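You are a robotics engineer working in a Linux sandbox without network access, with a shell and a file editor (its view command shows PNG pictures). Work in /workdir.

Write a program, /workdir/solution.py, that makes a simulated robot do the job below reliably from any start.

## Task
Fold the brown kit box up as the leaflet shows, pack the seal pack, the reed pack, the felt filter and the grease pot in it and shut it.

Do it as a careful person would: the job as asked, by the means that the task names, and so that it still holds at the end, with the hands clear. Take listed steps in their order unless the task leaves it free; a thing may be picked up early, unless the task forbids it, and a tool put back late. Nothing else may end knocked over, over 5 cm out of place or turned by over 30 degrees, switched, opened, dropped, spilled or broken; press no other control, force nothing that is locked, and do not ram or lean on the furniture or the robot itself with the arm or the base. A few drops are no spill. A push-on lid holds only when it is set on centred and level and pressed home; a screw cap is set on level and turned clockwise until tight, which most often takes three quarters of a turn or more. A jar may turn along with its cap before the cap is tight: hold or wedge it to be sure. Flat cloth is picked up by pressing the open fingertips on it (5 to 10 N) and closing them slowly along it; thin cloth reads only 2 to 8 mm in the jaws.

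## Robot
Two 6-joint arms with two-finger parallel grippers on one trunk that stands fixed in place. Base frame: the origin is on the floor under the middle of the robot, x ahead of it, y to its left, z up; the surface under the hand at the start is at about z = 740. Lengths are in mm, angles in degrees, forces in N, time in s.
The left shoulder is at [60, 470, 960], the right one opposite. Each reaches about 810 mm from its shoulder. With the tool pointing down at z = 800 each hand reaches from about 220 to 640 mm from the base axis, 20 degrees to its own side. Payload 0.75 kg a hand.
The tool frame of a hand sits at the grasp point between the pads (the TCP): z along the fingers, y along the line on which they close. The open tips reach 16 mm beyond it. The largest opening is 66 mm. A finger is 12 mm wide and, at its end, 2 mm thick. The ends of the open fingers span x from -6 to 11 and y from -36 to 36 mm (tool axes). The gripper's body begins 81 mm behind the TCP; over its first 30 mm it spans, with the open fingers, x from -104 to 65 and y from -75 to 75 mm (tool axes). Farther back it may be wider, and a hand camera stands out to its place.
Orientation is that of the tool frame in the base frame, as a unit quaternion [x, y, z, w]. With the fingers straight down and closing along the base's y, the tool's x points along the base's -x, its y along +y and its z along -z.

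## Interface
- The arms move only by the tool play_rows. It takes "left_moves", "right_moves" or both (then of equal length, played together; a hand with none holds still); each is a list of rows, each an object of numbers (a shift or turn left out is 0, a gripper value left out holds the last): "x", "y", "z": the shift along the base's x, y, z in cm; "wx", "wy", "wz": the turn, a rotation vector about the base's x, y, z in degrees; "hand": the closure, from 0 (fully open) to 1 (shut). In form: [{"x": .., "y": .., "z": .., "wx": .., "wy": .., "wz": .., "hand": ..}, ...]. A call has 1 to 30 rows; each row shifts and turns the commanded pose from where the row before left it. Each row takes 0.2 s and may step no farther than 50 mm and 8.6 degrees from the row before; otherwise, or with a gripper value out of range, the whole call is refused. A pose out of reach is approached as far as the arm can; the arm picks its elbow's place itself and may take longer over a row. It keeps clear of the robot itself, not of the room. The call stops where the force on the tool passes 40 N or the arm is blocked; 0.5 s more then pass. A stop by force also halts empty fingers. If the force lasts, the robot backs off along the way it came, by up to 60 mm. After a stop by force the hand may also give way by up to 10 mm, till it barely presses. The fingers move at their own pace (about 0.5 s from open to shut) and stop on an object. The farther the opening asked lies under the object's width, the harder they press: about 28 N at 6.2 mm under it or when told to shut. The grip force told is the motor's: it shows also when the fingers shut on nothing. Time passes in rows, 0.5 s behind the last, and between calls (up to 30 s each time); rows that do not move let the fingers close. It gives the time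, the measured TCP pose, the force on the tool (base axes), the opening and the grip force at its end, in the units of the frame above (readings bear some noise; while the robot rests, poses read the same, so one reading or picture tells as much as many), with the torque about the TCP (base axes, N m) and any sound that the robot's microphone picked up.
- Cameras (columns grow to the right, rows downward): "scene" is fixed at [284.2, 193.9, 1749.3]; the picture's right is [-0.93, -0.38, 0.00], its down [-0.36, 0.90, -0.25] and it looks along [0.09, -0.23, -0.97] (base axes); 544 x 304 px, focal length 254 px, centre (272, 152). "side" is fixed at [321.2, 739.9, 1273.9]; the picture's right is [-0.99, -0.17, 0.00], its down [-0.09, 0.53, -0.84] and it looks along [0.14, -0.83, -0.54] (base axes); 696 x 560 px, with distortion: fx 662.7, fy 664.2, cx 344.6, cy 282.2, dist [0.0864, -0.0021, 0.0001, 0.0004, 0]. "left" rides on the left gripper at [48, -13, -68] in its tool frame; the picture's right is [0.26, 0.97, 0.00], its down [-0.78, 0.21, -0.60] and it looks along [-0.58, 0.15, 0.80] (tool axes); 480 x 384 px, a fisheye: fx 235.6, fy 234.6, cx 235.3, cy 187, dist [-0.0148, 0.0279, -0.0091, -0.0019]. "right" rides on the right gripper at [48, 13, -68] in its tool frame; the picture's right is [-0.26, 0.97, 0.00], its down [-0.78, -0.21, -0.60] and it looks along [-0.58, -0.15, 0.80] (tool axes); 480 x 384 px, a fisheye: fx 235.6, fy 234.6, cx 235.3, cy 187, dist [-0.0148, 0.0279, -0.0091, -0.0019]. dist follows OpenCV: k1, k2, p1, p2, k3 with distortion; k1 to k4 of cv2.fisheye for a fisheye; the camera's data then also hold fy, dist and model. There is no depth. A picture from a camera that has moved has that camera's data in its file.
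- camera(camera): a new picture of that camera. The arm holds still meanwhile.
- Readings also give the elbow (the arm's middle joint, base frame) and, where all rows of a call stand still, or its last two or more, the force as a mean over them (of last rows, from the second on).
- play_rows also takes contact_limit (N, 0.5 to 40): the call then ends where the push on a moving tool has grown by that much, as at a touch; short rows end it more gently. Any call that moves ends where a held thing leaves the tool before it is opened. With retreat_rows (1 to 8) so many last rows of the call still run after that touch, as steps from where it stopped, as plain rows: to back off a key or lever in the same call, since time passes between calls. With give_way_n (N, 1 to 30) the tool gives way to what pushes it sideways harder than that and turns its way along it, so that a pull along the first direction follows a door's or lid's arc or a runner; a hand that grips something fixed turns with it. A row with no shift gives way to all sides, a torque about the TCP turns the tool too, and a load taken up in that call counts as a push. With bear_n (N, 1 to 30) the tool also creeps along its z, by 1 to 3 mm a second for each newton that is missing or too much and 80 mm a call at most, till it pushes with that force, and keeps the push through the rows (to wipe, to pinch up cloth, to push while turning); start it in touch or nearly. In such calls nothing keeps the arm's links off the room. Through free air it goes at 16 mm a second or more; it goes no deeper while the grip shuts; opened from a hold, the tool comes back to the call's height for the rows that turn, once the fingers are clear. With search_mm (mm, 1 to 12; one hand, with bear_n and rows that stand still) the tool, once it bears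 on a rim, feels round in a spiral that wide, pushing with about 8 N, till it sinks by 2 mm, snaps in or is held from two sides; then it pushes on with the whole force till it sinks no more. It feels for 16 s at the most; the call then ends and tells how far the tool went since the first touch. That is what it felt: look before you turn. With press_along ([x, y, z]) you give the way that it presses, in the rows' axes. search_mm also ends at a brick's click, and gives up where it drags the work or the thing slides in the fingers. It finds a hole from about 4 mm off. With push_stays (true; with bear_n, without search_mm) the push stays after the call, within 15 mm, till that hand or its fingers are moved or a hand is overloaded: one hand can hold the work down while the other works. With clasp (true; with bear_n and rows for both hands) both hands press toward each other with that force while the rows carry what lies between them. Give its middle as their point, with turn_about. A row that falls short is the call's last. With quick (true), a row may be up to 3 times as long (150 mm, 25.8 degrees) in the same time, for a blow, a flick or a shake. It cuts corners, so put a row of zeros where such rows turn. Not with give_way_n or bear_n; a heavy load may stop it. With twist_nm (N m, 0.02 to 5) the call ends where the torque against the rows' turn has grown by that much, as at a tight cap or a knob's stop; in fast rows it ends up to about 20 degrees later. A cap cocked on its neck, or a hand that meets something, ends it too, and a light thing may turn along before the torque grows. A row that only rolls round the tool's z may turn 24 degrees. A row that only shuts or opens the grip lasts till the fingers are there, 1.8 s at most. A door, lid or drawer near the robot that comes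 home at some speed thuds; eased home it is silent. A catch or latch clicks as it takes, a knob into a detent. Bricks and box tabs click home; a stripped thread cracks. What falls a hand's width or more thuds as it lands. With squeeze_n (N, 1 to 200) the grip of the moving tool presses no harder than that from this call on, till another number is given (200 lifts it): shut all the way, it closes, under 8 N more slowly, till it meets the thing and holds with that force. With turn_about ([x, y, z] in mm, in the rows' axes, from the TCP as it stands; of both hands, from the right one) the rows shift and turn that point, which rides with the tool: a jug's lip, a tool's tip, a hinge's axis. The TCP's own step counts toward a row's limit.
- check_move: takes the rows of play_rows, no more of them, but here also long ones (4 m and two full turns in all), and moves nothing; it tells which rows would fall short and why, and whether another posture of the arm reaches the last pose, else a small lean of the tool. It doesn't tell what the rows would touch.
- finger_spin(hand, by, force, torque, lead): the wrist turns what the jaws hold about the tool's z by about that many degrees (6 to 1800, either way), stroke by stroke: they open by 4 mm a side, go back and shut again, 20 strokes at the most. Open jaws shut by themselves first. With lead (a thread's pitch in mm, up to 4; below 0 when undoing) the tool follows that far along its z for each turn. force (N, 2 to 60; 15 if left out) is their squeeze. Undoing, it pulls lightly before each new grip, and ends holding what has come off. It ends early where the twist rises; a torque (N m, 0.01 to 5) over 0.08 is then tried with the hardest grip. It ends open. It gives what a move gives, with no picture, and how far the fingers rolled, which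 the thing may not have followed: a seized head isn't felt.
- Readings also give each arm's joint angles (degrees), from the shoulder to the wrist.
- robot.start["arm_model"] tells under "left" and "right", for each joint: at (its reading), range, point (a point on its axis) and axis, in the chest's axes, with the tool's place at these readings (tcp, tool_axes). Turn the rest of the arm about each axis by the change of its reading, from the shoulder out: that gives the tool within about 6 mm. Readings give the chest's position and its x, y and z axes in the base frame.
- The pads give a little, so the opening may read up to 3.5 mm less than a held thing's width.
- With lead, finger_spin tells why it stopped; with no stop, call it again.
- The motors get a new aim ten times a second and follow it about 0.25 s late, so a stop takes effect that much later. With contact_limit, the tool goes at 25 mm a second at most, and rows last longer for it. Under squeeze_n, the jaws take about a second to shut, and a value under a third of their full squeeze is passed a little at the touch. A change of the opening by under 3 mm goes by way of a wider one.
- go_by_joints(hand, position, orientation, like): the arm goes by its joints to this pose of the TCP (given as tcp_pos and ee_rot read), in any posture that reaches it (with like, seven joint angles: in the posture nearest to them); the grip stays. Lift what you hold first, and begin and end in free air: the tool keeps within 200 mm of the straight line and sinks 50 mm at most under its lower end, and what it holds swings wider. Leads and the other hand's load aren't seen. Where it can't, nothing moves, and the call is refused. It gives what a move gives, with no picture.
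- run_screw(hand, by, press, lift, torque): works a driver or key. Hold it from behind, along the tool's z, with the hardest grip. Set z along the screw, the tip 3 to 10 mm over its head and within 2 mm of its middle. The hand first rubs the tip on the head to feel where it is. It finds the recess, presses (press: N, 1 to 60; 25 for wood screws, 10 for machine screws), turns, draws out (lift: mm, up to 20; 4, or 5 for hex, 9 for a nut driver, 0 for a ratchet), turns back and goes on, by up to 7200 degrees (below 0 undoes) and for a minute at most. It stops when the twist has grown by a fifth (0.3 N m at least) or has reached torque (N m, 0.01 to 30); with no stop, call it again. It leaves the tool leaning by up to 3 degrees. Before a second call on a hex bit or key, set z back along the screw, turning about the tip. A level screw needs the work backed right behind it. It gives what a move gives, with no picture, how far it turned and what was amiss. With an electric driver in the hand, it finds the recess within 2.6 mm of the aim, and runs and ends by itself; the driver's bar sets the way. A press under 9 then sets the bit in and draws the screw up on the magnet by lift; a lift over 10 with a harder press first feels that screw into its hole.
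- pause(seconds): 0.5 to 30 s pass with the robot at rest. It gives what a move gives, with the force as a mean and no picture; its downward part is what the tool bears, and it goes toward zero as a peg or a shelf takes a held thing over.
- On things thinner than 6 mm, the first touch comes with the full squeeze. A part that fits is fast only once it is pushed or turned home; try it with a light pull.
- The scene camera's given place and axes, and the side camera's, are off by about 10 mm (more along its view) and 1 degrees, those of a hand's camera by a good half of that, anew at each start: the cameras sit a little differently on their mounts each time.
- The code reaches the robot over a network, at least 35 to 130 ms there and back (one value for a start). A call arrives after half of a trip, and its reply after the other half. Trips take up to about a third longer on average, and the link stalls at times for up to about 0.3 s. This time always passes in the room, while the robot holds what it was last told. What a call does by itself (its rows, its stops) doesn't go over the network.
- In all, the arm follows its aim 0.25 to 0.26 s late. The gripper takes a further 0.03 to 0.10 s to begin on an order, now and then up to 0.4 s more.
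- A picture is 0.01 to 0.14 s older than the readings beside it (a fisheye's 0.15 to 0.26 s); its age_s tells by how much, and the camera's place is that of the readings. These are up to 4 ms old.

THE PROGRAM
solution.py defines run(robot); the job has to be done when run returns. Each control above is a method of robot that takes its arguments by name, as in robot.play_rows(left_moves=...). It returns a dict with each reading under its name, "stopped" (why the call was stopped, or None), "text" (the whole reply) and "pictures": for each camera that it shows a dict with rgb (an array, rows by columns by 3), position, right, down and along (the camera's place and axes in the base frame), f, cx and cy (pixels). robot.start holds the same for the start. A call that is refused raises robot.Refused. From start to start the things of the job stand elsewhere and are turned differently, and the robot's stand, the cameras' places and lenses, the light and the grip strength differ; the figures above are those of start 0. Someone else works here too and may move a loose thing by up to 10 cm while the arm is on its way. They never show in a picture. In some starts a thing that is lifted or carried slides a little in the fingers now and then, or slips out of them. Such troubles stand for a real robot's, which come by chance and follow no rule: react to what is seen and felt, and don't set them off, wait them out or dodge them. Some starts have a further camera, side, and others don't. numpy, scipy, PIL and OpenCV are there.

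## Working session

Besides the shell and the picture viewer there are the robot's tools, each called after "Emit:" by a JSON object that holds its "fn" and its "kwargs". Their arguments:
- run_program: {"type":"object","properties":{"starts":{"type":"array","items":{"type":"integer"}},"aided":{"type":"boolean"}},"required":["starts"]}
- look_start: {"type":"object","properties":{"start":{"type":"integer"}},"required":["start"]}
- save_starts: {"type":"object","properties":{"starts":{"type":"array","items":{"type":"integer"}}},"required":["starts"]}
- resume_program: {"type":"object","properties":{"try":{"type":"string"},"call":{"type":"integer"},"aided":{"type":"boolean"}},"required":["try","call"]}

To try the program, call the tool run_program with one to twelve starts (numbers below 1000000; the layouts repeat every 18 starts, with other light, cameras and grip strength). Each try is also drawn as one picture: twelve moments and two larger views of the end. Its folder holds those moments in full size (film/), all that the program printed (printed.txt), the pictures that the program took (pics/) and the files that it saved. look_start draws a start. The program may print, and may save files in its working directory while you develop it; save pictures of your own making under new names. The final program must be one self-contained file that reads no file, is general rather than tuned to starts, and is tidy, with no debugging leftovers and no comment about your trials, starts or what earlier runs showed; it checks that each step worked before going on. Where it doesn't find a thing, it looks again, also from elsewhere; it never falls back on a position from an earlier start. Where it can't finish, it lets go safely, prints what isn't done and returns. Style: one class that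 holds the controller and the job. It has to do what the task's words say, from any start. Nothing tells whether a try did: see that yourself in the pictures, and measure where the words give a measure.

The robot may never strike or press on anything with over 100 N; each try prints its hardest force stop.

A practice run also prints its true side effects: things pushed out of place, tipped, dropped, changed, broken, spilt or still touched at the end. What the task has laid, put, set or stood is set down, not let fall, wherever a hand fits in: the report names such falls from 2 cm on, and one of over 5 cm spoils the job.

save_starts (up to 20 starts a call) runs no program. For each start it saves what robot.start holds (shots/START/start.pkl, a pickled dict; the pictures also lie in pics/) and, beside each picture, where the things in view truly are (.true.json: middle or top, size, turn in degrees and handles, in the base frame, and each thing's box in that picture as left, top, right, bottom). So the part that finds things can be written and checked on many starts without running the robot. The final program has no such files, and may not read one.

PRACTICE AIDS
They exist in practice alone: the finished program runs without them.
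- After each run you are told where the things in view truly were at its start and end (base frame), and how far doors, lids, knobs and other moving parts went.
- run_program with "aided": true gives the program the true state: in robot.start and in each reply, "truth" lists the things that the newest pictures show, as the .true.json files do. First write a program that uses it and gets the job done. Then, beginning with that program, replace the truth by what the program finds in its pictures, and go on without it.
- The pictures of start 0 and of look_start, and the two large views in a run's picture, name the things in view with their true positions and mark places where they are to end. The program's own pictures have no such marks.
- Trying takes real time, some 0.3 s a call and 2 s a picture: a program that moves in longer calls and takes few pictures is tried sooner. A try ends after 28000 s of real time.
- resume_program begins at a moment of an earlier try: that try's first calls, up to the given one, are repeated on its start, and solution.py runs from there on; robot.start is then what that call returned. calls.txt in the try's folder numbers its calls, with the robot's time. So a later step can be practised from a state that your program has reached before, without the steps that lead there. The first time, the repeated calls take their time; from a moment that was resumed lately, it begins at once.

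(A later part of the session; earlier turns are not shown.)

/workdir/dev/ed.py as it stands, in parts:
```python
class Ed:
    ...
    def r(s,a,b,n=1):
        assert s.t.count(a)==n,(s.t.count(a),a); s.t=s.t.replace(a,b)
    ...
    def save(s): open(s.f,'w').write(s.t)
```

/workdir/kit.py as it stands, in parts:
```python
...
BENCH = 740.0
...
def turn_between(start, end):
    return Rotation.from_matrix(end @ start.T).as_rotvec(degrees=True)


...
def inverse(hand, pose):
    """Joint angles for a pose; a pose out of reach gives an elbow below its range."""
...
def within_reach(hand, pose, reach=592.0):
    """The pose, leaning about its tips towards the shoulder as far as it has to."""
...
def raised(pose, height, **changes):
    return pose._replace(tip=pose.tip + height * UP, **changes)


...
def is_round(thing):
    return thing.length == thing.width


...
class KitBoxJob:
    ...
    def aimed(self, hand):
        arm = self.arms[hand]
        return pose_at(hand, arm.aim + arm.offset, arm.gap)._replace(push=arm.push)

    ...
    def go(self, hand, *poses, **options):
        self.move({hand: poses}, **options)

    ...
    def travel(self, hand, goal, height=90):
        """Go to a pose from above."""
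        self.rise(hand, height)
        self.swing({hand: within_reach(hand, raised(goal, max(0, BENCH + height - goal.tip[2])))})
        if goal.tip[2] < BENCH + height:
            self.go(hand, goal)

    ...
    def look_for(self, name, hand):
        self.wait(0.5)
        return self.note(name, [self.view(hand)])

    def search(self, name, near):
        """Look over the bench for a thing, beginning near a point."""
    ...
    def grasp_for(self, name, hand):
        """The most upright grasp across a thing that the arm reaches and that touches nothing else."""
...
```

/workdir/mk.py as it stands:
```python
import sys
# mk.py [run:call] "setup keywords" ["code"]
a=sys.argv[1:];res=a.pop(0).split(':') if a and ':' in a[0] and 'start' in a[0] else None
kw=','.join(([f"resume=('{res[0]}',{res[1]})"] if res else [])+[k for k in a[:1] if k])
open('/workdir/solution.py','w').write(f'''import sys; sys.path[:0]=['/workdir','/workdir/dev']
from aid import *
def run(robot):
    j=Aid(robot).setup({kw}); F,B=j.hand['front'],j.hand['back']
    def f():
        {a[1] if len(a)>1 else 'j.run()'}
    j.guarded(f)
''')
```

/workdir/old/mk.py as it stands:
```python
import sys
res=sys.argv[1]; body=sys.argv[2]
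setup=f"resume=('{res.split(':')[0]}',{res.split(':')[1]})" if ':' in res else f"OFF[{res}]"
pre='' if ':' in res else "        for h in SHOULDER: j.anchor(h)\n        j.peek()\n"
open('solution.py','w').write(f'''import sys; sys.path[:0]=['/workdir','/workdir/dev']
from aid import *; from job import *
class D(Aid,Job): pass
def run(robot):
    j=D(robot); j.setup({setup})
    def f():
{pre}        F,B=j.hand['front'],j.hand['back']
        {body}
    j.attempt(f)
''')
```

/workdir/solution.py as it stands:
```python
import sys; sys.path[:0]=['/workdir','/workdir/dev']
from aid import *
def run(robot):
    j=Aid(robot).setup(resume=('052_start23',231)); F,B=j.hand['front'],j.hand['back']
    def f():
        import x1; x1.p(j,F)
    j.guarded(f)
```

```bash
cd /workdir && for n in 20 23 24 29 32; do ./S 052 $n '^@6' | head -1; done; ls runs | tail -8; cat S T R
```

```text
@6 #240 534s roll the front wall in
@6 #221 499s roll the front wall in
@6 #256 605s roll the front wall in
@6 #202 469s roll the front wall in
@6 #219 489s roll the front wall in
052_start33
052_start35
053_start29
054_start29
055_start29
056_start29
057_start29
058_start23
#!/bin/bash
# S run start [pattern]
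grep -v '^#' /workdir/runs/$1_start$2/log.txt | grep -E "${3:-.}" | sed 's/  */ /g; s/\. /  /g; s/\.\]/]/g; s/  */ /g; s/stopped in row.*(\(.*\) hand): the force.*/FORCE \1/' | cut -c1-${4:-150}
#!/bin/bash
# T run start from to [pattern]
awk -v a=$3 -v b=$4 '/^#[0-9]/{n=substr($1,2)+0} /^@[0-9]+ #/{n=substr($2,2)+0} n>=a&&n<=b' /workdir/runs/$1_start$2/log.txt | grep -E "${5:-.}" | sed 's/  */ /g; s/\. /  /g; s/\.\]/]/g; s/  */ /g; s/\[ /[/g; s/stopped in row \([0-9]*\).*(\(.*\) hand): the force.*/FORCE \2 row \1/' | cut -c1-170
#!/bin/bash
d=$(ls -td /workdir/runs/* | head -1); grep -E "${1:-.}" $d/log.txt | sed 's/  */ /g; s/\. /  /g; s/\.\]/]/g; s/  */ /g; s/\[ /[/g; s/stopped in row \([0-9]*\).*(\(.*\) hand): the force.*/FORCE \2 row \1/' | cut -c1-${2:-170}
```

```bash
cd /workdir && python3 mk.py 052_start29:202 "last=7,peeks=('raise_front','roll_front','hook_tabs','steady')" "j.folding={}; j.angles.pop('wall top',None); j.run()"
```

```text
(no output)
```

Emit:
{"fn": "resume_program", "kwargs": {"try": "052_start29", "call": 202, "aided": true}}

```text
start 29: the program ran to its end; ended at 602 s after 63 calls; force stops 0; side effects: none; picture: runs/059_start29/film.png
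truly, at the start (base frame, mm): brown kit box middle [434.0, -36.0, 741.0], turned -4.0 degrees; seal pack middle [582.0, 464.0, 750.0], turned 66.0 degrees; brown kit box inside top [434.0, -34.0, 743.0], turned -4.0 degrees; reed pack middle [444.0, 372.0, 749.0], turned -78.0 degrees; felt filter middle [494.0, -325.0, 750.0], turned -32.0 degrees; grease pot middle [707.0, -245.0, 750.0], turned -163.0 degrees; brown kit box left front ear middle [308.0, -134.0, 741.0], turned to -0.0 degrees (shut 90.0, open 0.0); brown kit box left side middle [316.0, -27.0, 741.0], turned to 0.0 degrees (shut 90.0, open 0.0); brown kit box front wall middle [425.0, -144.0, 741.0], turned to -0.0 degrees (shut 90.0, open 0.0); brown kit box wall top middle [423.0, -174.0, 741.0], turned to -0.0 degrees (shut 90.0, open 0.0); brown kit box inner wall middle [421.0, -203.0, 741.0], turned to -0.0 degrees (shut 90.0, open 0.0); brown kit box left lid wing middle [343.0, 186.0, 741.0], turned to 0.0 degrees (shut 90.0, open 0.0); brown kit box left back ear middle [324.0, 81.0, 741.0], turned to 0.0 degrees (shut 90.0, open 0.0); brown kit box right front ear middle [543.0, -152.0, 741.0], turned to -0.0 degrees (shut 90.0, open 0.0); brown kit box back wall middle [442.0, 72.0, 741.0], turned to -0.0 degrees (shut 90.0, open 0.0); brown kit box right side middle [551.0, -45.0, 741.0], turned to 0.0 degrees (shut 90.0, open 0.0)
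truly, at the end (base frame, mm): brown kit box middle [453.0, -45.0, 741.0], turned 0.0 degrees; seal pack middle [582.0, 464.0, 750.0], turned 66.0 degrees; brown kit box inside top [453.0, -44.0, 743.0], turned 0.0 degrees; reed pack middle [477.0, 464.0, 749.0], turned -78.0 degrees; felt filter middle [494.0, -325.0, 750.0], turned -32.0 degrees; grease pot middle [588.0, -376.0, 750.0], turned -133.0 degrees; brown kit box lid flap middle [452.0, 264.0, 742.0], turned to 0.0 degrees (shut 90.0, open 0.0); brown kit box left lid wing middle [345.0, 169.0, 742.0], turned to 0.0 degrees (shut 90.0, open 0.0); brown kit box lid middle [452.0, 166.0, 742.0], turned to -0.1 degrees (shut 90.0, open 0.0); brown kit box wall top middle [453.0, -124.0, 795.0], turned to 80.4 degrees (shut 90.0, open 0.0); brown kit box left front ear middle [391.0, -124.0, 768.0], turned to 89.6 degrees (shut 90.0, open 0.0); brown kit box front wall middle [453.0, -127.0, 768.0], turned to 89.6 degrees (shut 90.0, open 0.0); brown kit box inner wall middle [453.0, -120.0, 770.0], turned to 98.7 degrees (shut 90.0, open 0.0); brown kit box right front ear middle [515.0, -124.0, 768.0], turned to 89.6 degrees (shut 90.0, open 0.0); brown kit box right lid wing middle [559.0, 170.0, 742.0], turned to 0.1 degrees (shut 90.0, open 0.0)
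truly, parts that move: brown kit box left front ear turns from 90 (shut) to 0 (open) degrees: -0 at the start, -52.3 to 143.5 on the way, 89.6 at the end; brown kit box left side turns from 90 (shut) to 0 (open) degrees: 0 at the start, 0 to 152.9 on the way, 90.5 at the end; brown kit box front wall turns from 90 (shut) to 0 (open) degrees: -0 at the start, -0 to 90.6 on the way, 89.6 at the end; brown kit box wall top turns from 90 (shut) to 0 (open) degrees: -0 at the start, -0 to 98.4 on the way, 80.4 at the end; brown kit box inner wall turns from 90 (shut) to 0 (open) degrees: -0 at the start, -1 to 110.6 on the way, 98.7 at the end; brown kit box left lid wing turns from 90 (shut) to 0 (open) degrees: 0 at the start, 0 to 0.1 on the way, 0 at the end; brown kit box left back ear turns from 90 (shut) to 0 (open) degrees: 0 at the start, -52.2 to 0.2 on the way, -27 at the end; brown kit box right front ear turns from 90 (shut) to 0 (open) degrees: -0 at the start, -64.8 to 143.7 on the way, 89.6 at the end
```

```bash
cd /workdir && ./R
```

```text
@6 #202 469s roll the front wall in
#203 travel:628 B [1 52 90] e [0.6 0.3 -0.2] f [-9 10 2] g0.0
#204 travel:630 B [1 52 76] e [0.7 -0.2 1.4] f [3 -2 3] g0.0
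#206 hold:811 B [1 52 6] e [1.2 -0.4 0.8] f [2 -0 19] g0.0
#207 travel:628 F [-1 -169 90] e [-0.5 -0.3 -0.4] f [3 2 4] g66.0
#208 travel:630 F [-1 -169 31] e [-0.6 0.1 -0.6] f [2 3 3] g66.0
#209 engage:866 F [-2 -169 5] e [-1.9 -0.3 -1.6] f [3 1 9] g66.0
#210 engage:868 F [-1 -159 4] e [-1.1 1.8 -0.8] f [-8 -17 5] g66.0
#212 prise:877 F [-10 -130 44] e [-9.9 16.7 -2.6] f [-2 -2 -5] g66.0
#213 prise:879 F [-0 -171 43] e [-0.4 0.1 0.2] f [10 5 -4] g66.0
#214 engage:866 F [-2 -171 4] e [-1.5 -1.6 -2.1] f [-0 -1 6] g66.0
#215 engage:868 F [-1 -158 5] e [-1.4 2.4 -0.2] f [-9 -17 6] g66.0
#217 prise:877 F [-1 -142 46] e [-1.1 4 -0.5] f [1 -9 -2] g66.0
#218 prise:879 F [0 -172 43] e [0.3 -1.1 -0.1] f [10 6 -4] g66.0
#219 engage:866 F [-1 -170 5] e [-1.2 -1.3 -1.6] f [0 -1 8] g66.0
#220 engage:868 F [-2 -156 5] e [-2.3 4.7 -0.5] f [-4 -12 7] g66.0
#221 fold_up:893 F [1 -120 59] e [1.4 0.1 4.8] f [-4 -7 -1] g66.0
#223 fold_up:897 F [-1 -164 80] e [-0.9 -1.5 -0.6] f [5 3 -4] g66.0
#224 rise:621 F [0 -164 90] e [0 -1.2 -0.4] f [-2 -1 -6] g66.0
#225 rise:621 B [2 52 90] e [2.2 -0.3 -0.4] f [-1 1 -6] g0.0
#226 rise:621 F [1 -164 95] e [0.9 -1.2 0.2] f [-3 -1 -5] g66.0
#227 rise:621 B [2 51 96] e [1.7 -1.5 0.6] f [3 -2 -6] g0.0
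#228 look_at_box:764 B [-47 224 219] e [1.2 -0.4 -1.4] f [10 -9 -0] g0.0
#228 look_at_box:764 F [-42 -147 218] e [-0.2 -0.9 -1.7] f [-0 -0 -5] g0.0
@ box [454 -49 -0] [0.8 -3.5 -0.3] front wall 4/6 inner wall 21/17
#233 travel:628 B [3 53 91] e [2.5 0.8 0.8] f [-9 8 2] g0.0
#234 travel:630 B [3 53 77] e [2.7 0.6 1.7] f [3 -1 3] g0.0
#236 hold:811 B [2 51 7] e [2.5 -1.4 1.9] f [4 -3 15] g0.0
#237 travel:628 F [-0 -223 89] e [-0.3 -0.1 -0.8] f [4 1 4] g0.0
#238 travel:630 F [1 -223 17] e [0.5 0.1 -0.4] f [-8 -2 5] g0.0
#239 raise_front:987 F [2 -97 64] e [2.3 -1 0.4] f [-7 -6 5] g65.6
 >> [453 -46 0] inner wall 34, wall top 27, front wall 82, near front ear 89, far front ear 89,
#242 roll_front:999 F [2 -67 28] e [2.2 1.2 3.6] f [-8 -10 12] g30.8
 >> [453 -46 0] inner wall 137, wall top 98, front wall 90, near front ear 93, far front ear 93, near side 90, far side 90,
#244 hook_tabs:1007 F [2 -73 25] e [2.2 2.1 4.2] f [10 8 -4] g18.0
 >> [453 -46 0] inner wall 164, wall top 82, near front ear 90, far front ear 90,
#246 hook_tabs:1009 F [2 -78 25] e [2.5 0.1 4.2] f [13 9 -4] g8.2
 >> [453 -45 0] inner wall 180, wall top 70,
#248 hook_tabs:1010 F [2 -78 23] e [2.1 -0.2 1.9] f [11 7 10] g8.8
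 ** ['heard: click, click']
 >> [453 -45 0] wall top 80,
#250 hook_tabs:1011 F [-2 -78 9] e [-2.3 0 -3.2] f [4 5 -1] g8.5
 >> [453 -45 0]
#252 hook_tabs:1014 F [-2 -78 12] e [-1.6 -0.3 -3.5] f [11 10 -5] g35.5
 >> [453 -45 0] inner wall 179,
#254 rise:621 F [-2 -80 86] e [-1.7 -2.1 -3.7] f [-1 -2 -6] g35.5
#256 rise:621 B [-0 54 86] e [-0.2 1.7 -4.3] f [-1 1 -6] g0.0
#258 rise:621 B [1 50 97] e [1.3 -1.5 2.1] f [2 -1 -6] g0.0
#259 rise:621 F [1 -78 97] e [1 0.3 2.1] f [-2 -1 -6] g35.5
#260 look_at_box:764 B [-46 224 219] e [-0.6 -0.4 -1.4] f [5 -4 -4] g0.0
#260 look_at_box:764 F [-45 -145 222] e [-0.5 0.6 1.5] f [10 8 1] g0.0
@ box [453 -50 -0] [0.5 -4.5 -0.2] front wall 89/90 inner wall 178/179
@99 #264 596s take the hands away
#265 home:635 B [-114 519 220] e [1.3 -0.3 -0.2] f [9 0 0] g66.0
#265 home:635 F [-111 -420 220] e [0.7 0.8 0.2] f [9 0 1] g65.8
@ PRINT The box is folded, packed and shut.
@ end 265 601.9 5
```

```bash
cd /workdir && ./S 052 24 '.' 170 | sed -n 1,45p
```

```text
@0 #0 0s find the flat box
@ cal [443.2 18.5 -8.4] [8.2 1.5 0.6]
 thing 70 seal pack [600 392 -20] [ 7 4 -1] [10 0]
 thing 70 reed pack [337 407.5 2 ] [6 2.5 0 ] [9 0]
 thing 70 felt filter [ 660 -236 28] [ 10 1 -55] [10 0]
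 thing 70 grease pot [ 598 -351 34] [ 9 1 48] [10 0]
@1 #70 124s make room on the bench
 thing 75 felt filter [ 659 -233 30] [ 9 4 -53] [10 0]
 range right [ 20.5 58.5 38.8 -2.8 64 -178 ] [ 22 61.3 41.2 2.6 69.2 175.5]
@ at make_room:1213 pick:1126 go:567 move:564 play:529 # 75
@ PRINT Trying to make room on the bench: the right arm cannot reach
@ box [443 18 -8] [8 1.5 0.7]
@1 #82 165s make room on the bench
 thing 88 felt filter [ 659 -233.5 16 ] [ 9 3.5 -67 ] [10 0]
 thing 91 felt filter [ 658.5 -233.5 -34 ] [ 8.5 3.5 63 ] [10 0]
 thing 97 felt filter [ 659 -233.5 40 ] [ 9 3.5 -43 ] [10 0]
 thing 101 felt filter [ 658 -234 -18] [ 8 3 79] [10 0]
 thing 104 felt filter [ 659 -235 13] [ 9 2 -70] [10 0]
 thing 109 felt filter [ 659 -233.5 20 ] [ 9 3.5 -63 ] [10 0]
 thing 114 felt filter [ 658 -235 -50] [ 8 2 47] [10 0]
 thing 119 felt filter [ 659 -233.5 0 ] [ 9 3.5 -83 ] [10 0]
@ at make_room:1213 pick:1139 # 119
@ PRINT Trying to make room on the bench: the felt filter does not keep its place
@ box [443 18 -8] [8.4 1.5 0.7]
@1 #126 260s make room on the bench
 thing 131 felt filter [ 658.5 -234.5 -11 ] [ 8.5 2.5 86 ] [10 0]
 thing 136 felt filter [ 659 -233 13] [ 9 4 -70] [10 0]
 thing 139 felt filter [ 658.5 -234 -2 ] [ 8.5 3 -85 ] [10 0]
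 > jump 150 look_for:1068 felt filter [ 650 -237 83 10 0] [ 500 -410 84 10 0]
 thing 150 felt filter [ 508 -407 34] [ 8 3 -50] [10 0]
@2 #150 302s fold up one side
@ box [447 16 -9] [7.7 1.9 0.7] near side 89/89 near front ear -19/-19 near back ear -19/-19
@3 #172 369s fold up the other side
 > jump 183 look_at_box:749 brown kit box [439 14 -10 1 0] [410 -55 0 2 0]
@ box [417 -54 -0] [ 7.2 1.4 -0 ]
@ box [416 -54 -0] [8.3 1.4 0.7] far side 96/nan far front ear -34/-36 far back ear -39/nan
@4 #206 466s turn in the far front ear
 > jump 218 look_at_box:749 brown kit box [408 -55 -1 1 0] [426 -53 0 1 0]
@ box [434 -51 0] [7.7 1.8 0.3]
@ box [434 -52 0] [8.2 1 0.4] far front ear 85/87
@5 #238 549s turn in the near front ear
@ box [434 -52 0] [7.9 1.1 0.2] near front ear 85/86
@6 #256 605s roll the front wall in
 range right [ 11.2 29.5 105.2 62.7 44.1 -47.1] [ 24.4 36.6 112.3 71.4 52.4 -28.7]
 ** ['FORCE right
```

```bash
cd /workdir && cat dev/ed.py && python3 - <<'E'
import sys; sys.path.insert(0,'dev')
from ed import Ed
e=Ed()
e.r('''            above = within_reach(hand, raised(self.grasp_for(name, hand), height))
            if height == 90:
                self.travel(hand, above, max(95, self.aimed(hand).tip[2] - BENCH))
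            else:
                self.go(hand, above)
            if not self.look_for(name, hand):
                self.search(name, place)
                height = 90
                continue
            grasp = self.grasp_for(name, hand)
            if np.linalg.norm((grasp.tip - above.tip)[:2]) > 12 or np.linalg.norm(turn_between(above.axes, grasp.axes)) > 25:
                height = 90
            elif height == 90:
                height = 35
            else:
                break
''','''            grasp, now = self.grasp_for(name, hand), self.aimed(hand)
            above = within_reach(hand, raised(grasp, height))
            if np.linalg.norm(above.tip - now.tip) > 12 or np.abs(inverse(hand, above) - inverse(hand, now)).max() > 25:
                height = 90
                self.travel(hand, within_reach(hand, raised(grasp, height)), max(95, now.tip[2] - BENCH))
            elif height == 90:
                height = 35
                self.go(hand, within_reach(hand, raised(grasp, height)))
            else:
                break
            if not self.look_for(name, hand):
                self.search(name, place)
''')
e.r('''        for _ in range(8):
            place = self.places[name]''','''        for _ in range(9):
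            place = self.places[name]''')
e.r('''        now, options = self.aimed(hand).axes[:, 0], []
''','''        now, options = self.aimed(hand), []
        reluctance = 16 if np.hypot(*(now.tip[:2] - [x, y])) < 40 else 1  # a hand over the thing keeps its roll
''')
e.r('''            options.append((cost + abs(pitch) + 2.5 * abs(bank) + way[0, 0] - way[:, 0] @ now, way, pitch, bank))
''','''            cost += abs(pitch) + 2.5 * abs(bank) + way[0, 0] + reluctance * np.linalg.norm(way[:, 0] - now.axes[:, 0])
            options.append((cost, way, pitch, bank))
''')
e.r('''                      [8, 8, 16], 5) for yaw in''','''                      [8, 8, 0 if is_round(thing) else 16], 5) for yaw in''')
e.save()
E
grep -n "reluctance" -B8 -A12 kit.py | sed -n 1,40p
```

```text
class Ed:
    def __init__(s,f='/workdir/kit.py'): s.f=f; s.t=open(f).read()
    def r(s,a,b,n=1):
        assert s.t.count(a)==n,(s.t.count(a),a); s.t=s.t.replace(a,b)
    def span(s,a,b,new):
        assert s.t.count(a)==1,(s.t.count(a),a); i=s.t.index(a); j=s.t.index(b,i+1); s.t=s.t[:i]+new+s.t[j:]
    def save(s): open(s.f,'w').write(s.t)
1133-    def grasp_for(self, name, hand):
1134-        """The most upright grasp across a thing that the arm reaches and that touches nothing else."""
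1135-        thing, (x, y, yaw), obstacles = THINGS[name], self.places[name], self.obstacles(name)
1136-        floor = CARD if np.all(np.abs(self.local([x, y, BENCH])) < 90) else 0
1137-        rolls = {roll: 0 for roll in range(0, 180, 20 if is_round(thing) else 180)}
1138-        if not is_round(thing):
1139-            rolls.update({90: 30} if thing.length < 60 else {-22: 15, 22: 15})
1140-        now, options = self.aimed(hand), []
1141:        reluctance = 16 if np.hypot(*(now.tip[:2] - [x, y])) < 40 else 1  # a hand over the thing keeps its roll
1142-        for (roll, cost), flip, pitch, bank in product(rolls.items(), (0, 180), range(-40, 41, 4), (-10, -5, 0, 5, 10)):
1143-            way = about_z(yaw + roll + flip)
1144:            cost += abs(pitch) + 2.5 * abs(bank) + way[0, 0] + reluctance * np.linalg.norm(way[:, 0] - now.axes[:, 0])
1145-            options.append((cost, way, pitch, bank))
1146-        options.sort(key=lambda option: option[0])
1147-        for gap, room in ((OPEN, 5), (min(thing.width + 12, OPEN), 1), (min(thing.width + 8, OPEN), -4)):
1148-            for _, way, pitch, bank in options:
1149-                tips = [x, y, floor + 5 + gap / 2 * sin(abs(bank))] + 6 * sin(pitch) * way[:, 0]
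1150-                pose = bench_pose(tips, way @ leaning(pitch, bank), way[:, 0], gap)
1151-                if self.leeway(hand, pose) > 1 and min(clearance(raised(pose, up), obstacles) for up in (0, 40)) > room:
1152-                    return pose
1153-        raise Setback(f"no hand can get at the {name}")
1154-
1155-    def pick(self, name):
1156-        """Close in on a thing, looking as the hand goes, and take it. Gives the hand and its pose."""
```

```bash
cd /workdir && cat /tmp/s1.py | head -30; timeout 500 python3 /tmp/s1.py 6 2>&1 | grep -E '^@|!!|CRASH' | cut -c1-140 | tail -12; python3 mk.py ""
```

```text
import sys; sys.path[:0]=['/workdir/dev']
from tr import *
for n in map(int,sys.argv[1:]):
    j=new(n,f'/tmp/s{n}.log',last=4)
    def f():
        j.run(); j.bring_box(FOR_FRONT,(18,20,4)); j.home(); put_box(j,j.station(*FOR_LID)); setup_angles(j,READY); j.first,j.last=13,18; j.run()
        j.say('@',[j.local([*j.tp[k][:2],740+j.tp[k][3]]).round().tolist() for k in THINGS])
    j.guarded(f)
```

```bash
cd /workdir && grep -E '^@|!!|CRASH' /tmp/s6.log | cut -c1-140 | tail -22
```

```text
@0 #0 1s find the flat box
@1 #4 8s make room on the bench
@2 #22 32s fold up one side
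@  box [436.8  14.4  -8.3] {'near side': 88, 'near front ear': 0, 'near back ear': 0}
@3 #45 104s fold up the other side
@  box [419.6 -54.8   0. ] {}
@  box [419.1 -54.9   0.1] {'far side': 88, 'far front ear': 0, 'far back ear': 0}
@99 #78 196s take the hands away
@ PRINT The box is folded, packed and shut.
@  box [430. -65.   0.] {}
@13 #82 202s pack the seal pack
@  box [375.9  -1.3 -89.8] {}
@14 #116 261s pack the reed pack
@15 #134 288s pack the felt filter
@16 #155 322s pack the grease pot
@17 #172 343s check the packing
@99 #184 373s take the hands away
@ PRINT The box is folded, packed and shut.
@ [[-28.0, -27.0, 13.0], [40.0, -27.0, 12.0], [40.0, 39.0, 13.0], [-20.0, 39.0, 14.0]]
@ end 187 381.20000000104716 35
```

Emit:
{"fn": "run_program", "kwargs": {"starts": [20,23,24,31,32,33,22,25,27,30,34,36], "aided": true}}

```text
start 20: the program ran to its end; ended at 1441 s after 622 calls; force stops 0; side effects: none; picture: runs/060_start20/film.png
truly, at the start (base frame, mm): brown kit box middle [423.0, 137.0, 741.0], turned 15.0 degrees; seal pack middle [637.0, 420.0, 750.0], turned 41.0 degrees; brown kit box inside top [423.0, 138.0, 743.0], turned 15.0 degrees; reed pack middle [538.0, 430.0, 749.0], turned -24.0 degrees; felt filter middle [304.0, -209.0, 750.0], turned -97.0 degrees; grease pot middle [460.0, -230.0, 750.0], turned 149.0 degrees; brown kit box back wall middle [395.0, 241.0, 741.0], turned to -0.0 degrees (shut 90.0, open 0.0); brown kit box lid middle [368.0, 341.0, 741.0], turned to 0.0 degrees (shut 90.0, open 0.0); brown kit box left lid wing middle [263.0, 315.0, 741.0], turned to 0.0 degrees (shut 90.0, open 0.0); brown kit box left back ear middle [281.0, 209.0, 741.0], turned to 0.0 degrees (shut 90.0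, open 0.0); brown kit box right lid wing middle [470.0, 372.0, 741.0], turned to 0.0 degrees (shut 90.0, open 0.0); brown kit box lid flap middle [342.0, 435.0, 741.0], turned to 0.0 degrees (shut 90.0, open 0.0); brown kit box right back ear middle [509.0, 272.0, 741.0], turned to 0.0 degrees (shut 90.0, open 0.0); brown kit box left side middle [309.0, 106.0, 741.0], turned to 0.0 degrees (shut 90.0, open 0.0); brown kit box right side middle [537.0, 168.0, 741.0], turned to 0.0 degrees (shut 90.0, open 0.0); brown kit box left front ear middle [338.0, 2.0, 741.0], turned to -0.0 degrees (shut 90.0, open 0.0)
truly, at the end (base frame, mm): brown kit box middle [436.0, -66.0, 741.0], turned -1.0 degrees; seal pack middle [406.0, -93.0, 753.0], turned 89.0 degrees; brown kit box inside top [436.0, -64.0, 743.0], turned -1.0 degrees; reed pack middle [474.0, -95.0, 752.0], turned 89.0 degrees; felt filter middle [477.0, -19.0, 753.0], turned -10.0 degrees; grease pot middle [416.0, -22.0, 753.0], turned -113.0 degrees; brown kit box wall top middle [435.0, -144.0, 795.0], turned to 89.8 degrees (shut 90.0, open 0.0); brown kit box left front ear middle [373.0, -143.0, 768.0], turned to 89.6 degrees (shut 90.0, open 0.0); brown kit box front wall middle [435.0, -148.0, 768.0], turned to 89.5 degrees (shut 90.0, open 0.0); brown kit box inner wall middle [435.0, -140.0, 768.0], turned to 89.4 degrees (shut 90.0, open 0.0); brown kit box lid flap middle [435.0, -136.0, 772.0], turned to 87.1 degrees (shut 90.0, open 0.0); brown kit box right front ear middle [497.0, -145.0, 768.0], turned to 89.6 degrees (shut 90.0, open 0.0)
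truly, parts that move: brown kit box back wall turns from 90 (shut) to 0 (open) degrees: -0 at the start, -0.1 to 90.5 on the way, 87.6 at the end; brown kit box lid turns from 90 (shut) to 0 (open) degrees: 0 at the start, -1 to 92.7 on the way, 92.7 at the end; brown kit box left lid wing turns from 90 (shut) to 0 (open) degrees: 0 at the start, 0 to 154.6 on the way, 88.6 at the end; brown kit box left back ear turns from 90 (shut) to 0 (open) degrees: 0 at the start, -46.8 to 146.9 on the way, 89.5 at the end; brown kit box right lid wing turns from 90 (shut) to 0 (open) degrees: 0 at the start, 0 to 157.5 on the way, 93.7 at the end; brown kit box lid flap turns from 90 (shut) to 0 (open) degrees: 0 at the start, 0 to 127.1 on the way, 87.1 at the end; brown kit box right back ear turns from 90 (shut) to 0 (open) degrees: 0 at the start, -62.5 to 142 on the way, 89.5 at the end; brown kit box left side turns from 90 (shut) to 0 (open) degrees: 0 at the start, 0 to 151.4 on the way, 89.6 at the end

start 23: the program ran to its end; ended at 1420 s after 600 calls; force stops 0; side effects: none; picture: runs/060_start23/film.png
truly, at the start (base frame, mm): brown kit box middle [411.0, -28.0, 741.0], turned -20.0 degrees; seal pack middle [407.0, 456.0, 750.0], turned -9.0 degrees; brown kit box inside top [412.0, -26.0, 743.0], turned -20.0 degrees; reed pack middle [360.0, 333.0, 749.0], turned 130.0 degrees; felt filter middle [503.0, -375.0, 750.0], turned -106.0 degrees; grease pot middle [436.0, -301.0, 750.0], turned 111.0 degrees; brown kit box left back ear middle [338.0, 114.0, 741.0], turned to 0.0 degrees (shut 90.0, open 0.0); brown kit box left lid wing middle [385.0, 211.0, 741.0], turned to 0.0 degrees (shut 90.0, open 0.0); brown kit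 box left side middle [300.0, 14.0, 741.0], turned to 0.0 degrees (shut 90.0, open 0.0); brown kit box back wall middle [449.0, 74.0, 741.0], turned to -0.0 degrees (shut 90.0, open 0.0); brown kit box lid middle [485.0, 170.0, 741.0], turned to 0.0 degrees (shut 90.0, open 0.0); brown kit box wall top middle [363.0, -157.0, 741.0], turned to -0.0 degrees (shut 90.0, open 0.0); brown kit box inner wall middle [352.0, -185.0, 741.0], turned to -0.0 degrees (shut 90.0, open 0.0); brown kit box front wall middle [373.0, -129.0, 741.0], turned to -0.0 degrees (shut 90.0, open 0.0); brown kit box left front ear middle [263.0, -87.0, 741.0], turned to -0.0 degrees (shut 90.0, open 0.0); brown kit box lid flap middle [519.0, 262.0, 741.0], turned to 0.0 degrees (shut 90.0, open 0.0)
truly, at the end (base frame, mm): brown kit box middle [432.0, -67.0, 741.0], turned -1.0 degrees; seal pack middle [401.0, -93.0, 753.0], turned 90.0 degrees; brown kit box inside top [432.0, -65.0, 743.0], turned -1.0 degrees; reed pack middle [470.0, -93.0, 752.0], turned -92.0 degrees; felt filter middle [472.0, -32.0, 753.0], turned -17.0 degrees; grease pot middle [411.0, -31.0, 753.0], turned -162.0 degrees; brown kit box wall top middle [430.0, -146.0, 794.0], turned to 92.7 degrees (shut 90.0, open 0.0); brown kit box left front ear middle [368.0, -144.0, 768.0], turned to 89.6 degrees (shut 90.0, open 0.0); brown kit box front wall middle [430.0, -149.0, 768.0], turned to 89.5 degrees (shut 90.0, open 0.0); brown kit box inner wall middle [430.0, -142.0, 768.0], turned to 86.5 degrees (shut 90.0, open 0.0); brown kit box lid flap middle [430.0, -137.0, 772.0], turned to 87.1 degrees (shut 90.0, open 0.0); brown kit box right front ear middle [492.0, -147.0, 768.0], turned to 89.6 degrees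 (shut 90.0, open 0.0)
truly, parts that move: brown kit box left back ear turns from 90 (shut) to 0 (open) degrees: 0 at the start, -53.3 to 145.7 on the way, 89.5 at the end; brown kit box left lid wing turns from 90 (shut) to 0 (open) degrees: 0 at the start, 0 to 157.8 on the way, 88.5 at the end; brown kit box left side turns from 90 (shut) to 0 (open) degrees: 0 at the start, 0 to 153.2 on the way, 89.6 at the end; brown kit box back wall turns from 90 (shut) to 0 (open) degrees: -0 at the start, -0.2 to 90.5 on the way, 87.6 at the end; brown kit box lid turns from 90 (shut) to 0 (open) degrees: 0 at the start, -0.9 to 92.6 on the way, 92.6 at the end; brown kit box wall top turns from 90 (shut) to 0 (open) degrees: -0 at the start, -0.6 to 98.4 on the way, 92.7 at the end; brown kit box inner wall turns from 90 (shut) to 0 (open) degrees: -0 at the start, -0.5 to 109.9 on the way, 86.5 at the end; brown kit box front wall turns from 90 (shut) to 0 (open) degrees: -0 at the start, -0 to 90.5 on the way, 89.5 at the end

start 24: the program ran to its end; ended at 965 s after 425 calls; force stops 5, the hardest at 42 N; side effects: none; picture: runs/060_start24/film.png
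truly, at the start (base frame, mm): brown kit box middle [435.0, 17.0, 741.0], turned -9.0 degrees; seal pack middle [593.0, 388.0, 750.0], turned 161.0 degrees; brown kit box inside top [436.0, 19.0, 743.0], turned -9.0 degrees; reed pack middle [331.0, 405.0, 749.0], turned 2.0 degrees; felt filter middle [650.0, -237.0, 750.0], turned 83.0 degrees; grease pot middle [589.0, -352.0, 750.0], turned -14.0 degrees; brown kit box left back ear middle [335.0, 141.0, 741.0], turned to 0.0 degrees (shut 90.0, open 0.0); brown kit box left lid wing middle [361.0, 245.0, 741.0], turned to 0.0 degrees (shut 90.0, open 0.0); brown kit box back wall middle [452.0, 124.0, 741.0], turned to -0.0 degrees (shut 90.0, open 0.0); brown kit box lid middle [467.0, 226.0, 741.0], turned to 0.0 degrees (shut 90.0, open 0.0); brown kit box left front ear middle [303.0, -72.0, 741.0], turned to -0.0 degrees (shut 90.0, open 0.0); brown kit box left side middle [319.0, 35.0, 741.0], turned to 0.0 degrees (shut 90.0, open 0.0); brown kit box inner wall middle [410.0, -149.0, 741.0], turned to -0.0 degrees (shut 90.0, open 0.0); brown kit box wall top middle [415.0, -120.0, 741.0], turned to -0.0 degrees (shut 90.0, open 0.0); brown kit box front wall middle [419.0, -90.0, 741.0], turned to -0.0 degrees (shut 90.0, open 0.0); brown kit box lid flap middle [482.0, 323.0, 741.0], turned to 0.0 degrees (shut 90.0, open 0.0)
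truly, at the end (base frame, mm): brown kit box middle [429.0, -50.0, 741.0], turned 1.0 degrees; seal pack middle [593.0, 388.0, 750.0], turned 161.0 degrees; brown kit box inside top [429.0, -48.0, 743.0], turned 1.0 degrees; reed pack middle [331.0, 405.0, 749.0], turned 2.0 degrees; felt filter middle [500.0, -411.0, 750.0], turned 113.0 degrees; grease pot middle [589.0, -352.0, 750.0], turned -14.0 degrees; brown kit box lid flap middle [427.0, 260.0, 742.0], turned to 0.0 degrees (shut 90.0, open 0.0); brown kit box wall top middle [431.0, -170.0, 781.0], turned to 52.0 degrees (shut 90.0, open 0.0); brown kit box inner wall middle [430.0, -152.0, 803.0], turned to 38.0 degrees (shut 90.0, open 0.0); brown kit box left lid wing middle [320.0, 164.0, 742.0], turned to 0.0 degrees (shut 90.0, open 0.0); brown kit box lid middle [428.0, 162.0, 741.0], turned to 0.0 degrees (shut 90.0, open 0.0); brown kit box front wall middle [430.0, -151.0, 759.0], turned to 42.2 degrees (shut 90.0, open 0.0); brown kit box left front ear middle [367.0, -131.0, 769.0], turned to 84.4 degrees (shut 90.0, open 0.0); brown kit box right front ear middle [493.0, -129.0, 769.0], turned to 86.7 degrees (shut 90.0, open 0.0); brown kit box right lid wing middle [535.0, 166.0, 742.0], turned to 0.2 degrees (shut 90.0, open 0.0)
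truly, parts that move: brown kit box left back ear turns from 90 (shut) to 0 (open) degrees: 0 at the start, -34.5 to 0.2 on the way, -16.2 at the end; brown kit box left lid wing turns from 90 (shut) to 0 (open) degrees: 0 at the start, 0 to 0 on the way, 0 at the end; brown kit box back wall turns from 90 (shut) to 0 (open) degrees: -0 at the start, -0.1 to 0.2 on the way, 0 at the end; brown kit box lid turns from 90 (shut) to 0 (open) degrees: 0 at the start, -0.1 to 0.1 on the way, 0 at the end; brown kit box left front ear turns from 90 (shut) to 0 (open) degrees: -0 at the start, -34.5 to 141.5 on the way, 84.4 at the end; brown kit box left side turns from 90 (shut) to 0 (open) degrees: 0 at the start, 0 to 148.3 on the way, 87.6 at the end; brown kit box inner wall turns from 90 (shut) to 0 (open) degrees: -0 at the start, -1.5 to 119.2 on the way, 38 at the end; brown kit box wall top turns from 90 (shut) to 0 (open) degrees: -0 at the start, -0.4 to 92.3 on the way, 52 at the end

start 31: the program ran to its end; ended at 1013 s after 506 calls; force stops 0; side effects: none; picture: runs/060_start31/film.png
truly, at the start (base frame, mm): brown kit box middle [422.0, -21.0, 741.0], turned 10.0 degrees; seal pack middle [563.0, 314.0, 750.0], turned 174.0 degrees; brown kit box inside top [422.0, -19.0, 743.0], turned 10.0 degrees; reed pack middle [351.0, 366.0, 749.0], turned 168.0 degrees; felt filter middle [306.0, -240.0, 750.0], turned -142.0 degrees; grease pot middle [504.0, -272.0, 750.0], turned -160.0 degrees; brown kit box inner wall middle [451.0, -186.0, 741.0], turned to -0.0 degrees (shut 90.0, open 0.0); brown kit box wall top middle [446.0, -157.0, 741.0], turned to -0.0 degrees (shut 90.0, open 0.0); brown kit box front wall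 middle [441.0, -127.0, 741.0], turned to -0.0 degrees (shut 90.0, open 0.0); brown kit box left lid wing middle [279.0, 172.0, 741.0], turned to 0.0 degrees (shut 90.0, open 0.0); brown kit box lid middle [385.0, 187.0, 741.0], turned to 0.0 degrees (shut 90.0, open 0.0); brown kit box left front ear middle [325.0, -147.0, 741.0], turned to -0.0 degrees (shut 90.0, open 0.0); brown kit box left back ear middle [287.0, 65.0, 741.0], turned to 0.0 degrees (shut 90.0, open 0.0); brown kit box back wall middle [403.0, 86.0, 741.0], turned to -0.0 degrees (shut 90.0, open 0.0); brown kit box lid flap middle [368.0, 284.0, 741.0], turned to 0.0 degrees (shut 90.0, open 0.0); brown kit box right front ear middle [557.0, -106.0, 741.0], turned to -0.0 degrees (shut 90.0, open 0.0)
truly, at the end (base frame, mm): brown kit box middle [452.0, -46.0, 742.0], turned 1.0 degrees; seal pack middle [586.0, 334.0, 750.0], turned 173.0 degrees; brown kit box inside top [452.0, -45.0, 743.0], turned 1.0 degrees; reed pack middle [348.0, 397.0, 749.0], turned 168.0 degrees; felt filter middle [325.0, -340.0, 750.0], turned -141.0 degrees; grease pot middle [521.0, -326.0, 750.0], turned -160.0 degrees; brown kit box lid flap middle [449.0, 263.0, 742.0], turned to 0.0 degrees (shut 90.0, open 0.0); brown kit box left lid wing middle [342.0, 167.0, 742.0], turned to 0.1 degrees (shut 90.0, open 0.0); brown kit box lid middle [450.0, 165.0, 741.0], turned to 0.1 degrees (shut 90.0, open 0.0); brown kit box left front ear middle [391.0, -125.0, 768.0], turned to 89.6 degrees (shut 90.0, open 0.0); brown kit box wall top middle [453.0, -125.0, 796.0], turned to 73.1 degrees (shut 90.0, open 0.0); brown kit box front wall middle [453.0, -128.0, 768.0], turned to 89.2 degrees (shut 90.0, open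 0.0); brown kit box inner wall middle [453.0, -118.0, 771.0], turned to 99.1 degrees (shut 90.0, open 0.0); brown kit box right lid wing middle [557.0, 169.0, 742.0], turned to 0.0 degrees (shut 90.0, open 0.0); brown kit box right front ear middle [515.0, -124.0, 768.0], turned to 89.6 degrees (shut 90.0, open 0.0)
truly, parts that move: brown kit box inner wall turns from 90 (shut) to 0 (open) degrees: -0 at the start, -0 to 110 on the way, 99.1 at the end; brown kit box wall top turns from 90 (shut) to 0 (open) degrees: -0 at the start, -0 to 97.5 on the way, 73.1 at the end; brown kit box front wall turns from 90 (shut) to 0 (open) degrees: -0 at the start, -0 to 90 on the way, 89.2 at the end; brown kit box left lid wing turns from 90 (shut) to 0 (open) degrees: 0 at the start, 0 to 0.1 on the way, 0.1 at the end; brown kit box lid turns from 90 (shut) to 0 (open) degrees: 0 at the start, -0.2 to 0.3 on the way, 0.1 at the end; brown kit box left front ear turns from 90 (shut) to 0 (open) degrees: -0 at the start, -56.7 to 143 on the way, 89.6 at the end; brown kit box left back ear turns from 90 (shut) to 0 (open) degrees: 0 at the start, -56.7 to 0.1 on the way, -30 at the end; brown kit box back wall turns from 90 (shut) to 0 (open) degrees: -0 at the start, -0.5 to 0.6 on the way, -0.1 at the end

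start 32: the program ran to its end; ended at 1343 s after 564 calls; force stops 0; side effects: none; picture: runs/060_start32/film.png
truly, at the start (base frame, mm): brown kit box middle [461.0, -44.0, 741.0], turned 0.0 degrees; seal pack middle [652.0, 192.0, 750.0], turned 137.0 degrees; brown kit box inside top [461.0, -42.0, 743.0], turned 0.0 degrees; reed pack middle [372.0, 323.0, 749.0], turned -170.0 degrees; felt filter middle [490.0, -421.0, 750.0], turned -141.0 degrees; grease pot middle [292.0, -277.0, 750.0], turned -31.0 degrees; brown kit box left back ear middle [343.0, 64.0, 741.0], turned to 0.0 degrees (shut 90.0, open 0.0); brown kit box left lid wing middle [353.0, 171.0, 741.0], turned to 0.0 degrees (shut 90.0, open 0.0); brown kit box left front ear middle [343.0, -151.0, 741.0], turned to -0.0 degrees (shut 90.0, open 0.0); brown kit box wall top middle [462.0, -182.0, 741.0], turned to -0.0 degrees (shut 90.0, open 0.0); brown kit box inner wall middle [462.0, -211.0, 741.0], turned to -0.0 degrees (shut 90.0, open 0.0); brown kit box front wall middle [461.0, -152.0, 741.0], turned to -0.0 degrees (shut 90.0, open 0.0); brown kit box back wall middle [461.0, 65.0, 741.0], turned to -0.0 degrees (shut 90.0, open 0.0); brown kit box lid middle [461.0, 168.0, 741.0], turned to 0.0 degrees (shut 90.0, open 0.0); brown kit box left side middle [343.0, -44.0, 741.0], turned to 0.0 degrees (shut 90.0, open 0.0); brown kit box lid flap middle [460.0, 266.0, 741.0], turned to 0.0 degrees (shut 90.0, open 0.0)
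truly, at the end (base frame, mm): brown kit box middle [426.0, -62.0, 742.0], turned 2.0 degrees; seal pack middle [580.0, 354.0, 750.0], turned 137.0 degrees; brown kit box inside top [426.0, -60.0, 743.0], turned 2.0 degrees; reed pack middle [325.0, 371.0, 749.0], turned -170.0 degrees; felt filter middle [490.0, -421.0, 750.0], turned -141.0 degrees; grease pot middle [327.0, -337.0, 750.0], turned -30.0 degrees; brown kit box lid flap middle [417.0, 248.0, 742.0], turned to 0.1 degrees (shut 90.0, open 0.0); brown kit box wall top middle [428.0, -140.0, 795.0], turned to 84.7 degrees (shut 90.0, open 0.0); brown kit box left front ear middle [365.0, -142.0, 769.0], turned to 89.6 degrees (shut 90.0, open 0.0); brown kit box left lid wing middle [312.0, 150.0, 742.0], turned to 0.7 degrees (shut 90.0, open 0.0); brown kit box front wall middle [428.0, -144.0, 768.0], turned to 89.5 degrees (shut 90.0, open 0.0); brown kit box inner wall middle [428.0, -136.0, 769.0], turned to 94.5 degrees (shut 90.0, open 0.0); brown kit box lid middle [420.0, 149.0, 741.0], turned to 0.0 degrees (shut 90.0, open 0.0); brown kit box right lid wing middle [506.0, 155.0, 762.0], turned to 92.5 degrees (shut 90.0, open 0.0); brown kit box right front ear middle [489.0, -138.0, 767.0], turned to 89.6 degrees (shut 90.0, open 0.0)
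truly, parts that move: brown kit box left back ear turns from 90 (shut) to 0 (open) degrees: 0 at the start, -35.2 to 147 on the way, 87.3 at the end; brown kit box left lid wing turns from 90 (shut) to 0 (open) degrees: 0 at the start, 0 to 0.8 on the way, 0.7 at the end; brown kit box left front ear turns from 90 (shut) to 0 (open) degrees: -0 at the start, -35.2 to 141 on the way, 89.6 at the end; brown kit box wall top turns from 90 (shut) to 0 (open) degrees: -0 at the start, -0 to 85.2 on the way, 84.7 at the end; brown kit box inner wall turns from 90 (shut) to 0 (open) degrees: -0 at the start, -0 to 110.7 on the way, 94.5 at the end; brown kit box front wall turns from 90 (shut) to 0 (open) degrees: -0 at the start, -0.3 to 90.6 on the way, 89.5 at the end; brown kit box back wall turns from 90 (shut) to 0 (open) degrees: -0 at the start, -0.1 to 0.3 on the way, -0.1 at the end; brown kit box lid turns from 90 (shut) to 0 (open) degrees: 0 at the start, -0.2 to 0.1 on the way, 0 at the end

start 33: the program ran to its end; ended at 204 s after 112 calls; force stops 0; side effects: none; picture: runs/060_start33/film.png
truly, at the start (base frame, mm): brown kit box middle [470.0, 69.0, 741.0], turned -178.0 degrees; seal pack middle [543.0, 387.0, 750.0], turned -98.0 degrees; brown kit box inside top [470.0, 68.0, 743.0], turned -178.0 degrees; reed pack middle [656.0, 502.0, 749.0], turned -177.0 degrees; felt filter middle [705.0, -195.0, 750.0], turned 151.0 degrees; grease pot middle [441.0, -320.0, 750.0], turned -157.0 degrees; brown kit box right front ear middle [348.0, 173.0, 741.0], turned to -0.0 degrees (shut 90.0, open 0.0); brown kit box wall top middle [465.0, 208.0, 741.0], turned to -0.0 degrees (shut 90.0, open 0.0); brown kit box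 front wall middle [466.0, 178.0, 741.0], turned to -0.0 degrees (shut 90.0, open 0.0); brown kit box inner wall middle [464.0, 237.0, 741.0], turned to -0.0 degrees (shut 90.0, open 0.0); brown kit box right side middle [351.0, 66.0, 741.0], turned to 0.0 degrees (shut 90.0, open 0.0); brown kit box right back ear middle [355.0, -42.0, 741.0], turned to 0.0 degrees (shut 90.0, open 0.0); brown kit box right lid wing middle [369.0, -148.0, 741.0], turned to 0.0 degrees (shut 90.0, open 0.0); brown kit box left front ear middle [584.0, 181.0, 741.0], turned to -0.0 degrees (shut 90.0, open 0.0); brown kit box left side middle [588.0, 73.0, 741.0], turned to 0.0 degrees (shut 90.0, open 0.0); brown kit box back wall middle [473.0, -39.0, 741.0], turned to -0.0 degrees (shut 90.0, open 0.0)
truly, at the end (base frame, mm): brown kit box middle [470.0, 69.0, 741.0], turned -178.0 degrees; seal pack middle [543.0, 387.0, 750.0], turned -98.0 degrees; brown kit box inside top [470.0, 68.0, 743.0], turned -178.0 degrees; reed pack middle [656.0, 502.0, 749.0], turned -177.0 degrees; felt filter middle [705.0, -195.0, 750.0], turned 151.0 degrees; grease pot middle [441.0, -320.0, 750.0], turned -157.0 degrees; brown kit box inner wall middle [464.0, 237.0, 741.0], turned to -0.0 degrees (shut 90.0, open 0.0); brown kit box lid flap middle [479.0, -240.0, 741.0], turned to 0.0 degrees (shut 90.0, open 0.0); brown kit box wall top middle [465.0, 208.0, 741.0], turned to -0.0 degrees (shut 90.0, open 0.0); brown kit box right front ear middle [348.0, 173.0, 741.0], turned to -0.0 degrees (shut 90.0, open 0.0); brown kit box front wall middle [466.0, 178.0, 741.0], turned to -0.0 degrees (shut 90.0, open 0.0); brown kit box right lid wing middle [369.0, -148.0, 741.0], turned to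 0.0 degrees (shut 90.0, open 0.0); brown kit box lid middle [476.0, -142.0, 741.0], turned to 0.0 degrees (shut 90.0, open 0.0); brown kit box left front ear middle [584.0, 181.0, 741.0], turned to -0.0 degrees (shut 90.0, open 0.0)
truly, parts that move: brown kit box right front ear turns from 90 (shut) to 0 (open) degrees: -0 at the start, -0 to -0 on the way, -0 at the end; brown kit box wall top turns from 90 (shut) to 0 (open) degrees: -0 at the start, -0 to -0 on the way, -0 at the end; brown kit box front wall turns from 90 (shut) to 0 (open) degrees: -0 at the start, -0 to -0 on the way, -0 at the end; brown kit box inner wall turns from 90 (shut) to 0 (open) degrees: -0 at the start, -0 to -0 on the way, -0 at the end; brown kit box right side turns from 90 (shut) to 0 (open) degrees: 0 at the start, 0 to 0 on the way, 0 at the end; brown kit box right back ear turns from 90 (shut) to 0 (open) degrees: 0 at the start, 0 to 0 on the way, 0 at the end; brown kit box right lid wing turns from 90 (shut) to 0 (open) degrees: 0 at the start, 0 to 0 on the way, 0 at the end; brown kit box left front ear turns from 90 (shut) to 0 (open) degrees: -0 at the start, -0 to -0 on the way, -0 at the end

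start 22: the program ran to its end; ended at 2085 s after 945 calls; force stops 6, the hardest at 40 N; side effects: none; picture: runs/060_start22/film.png
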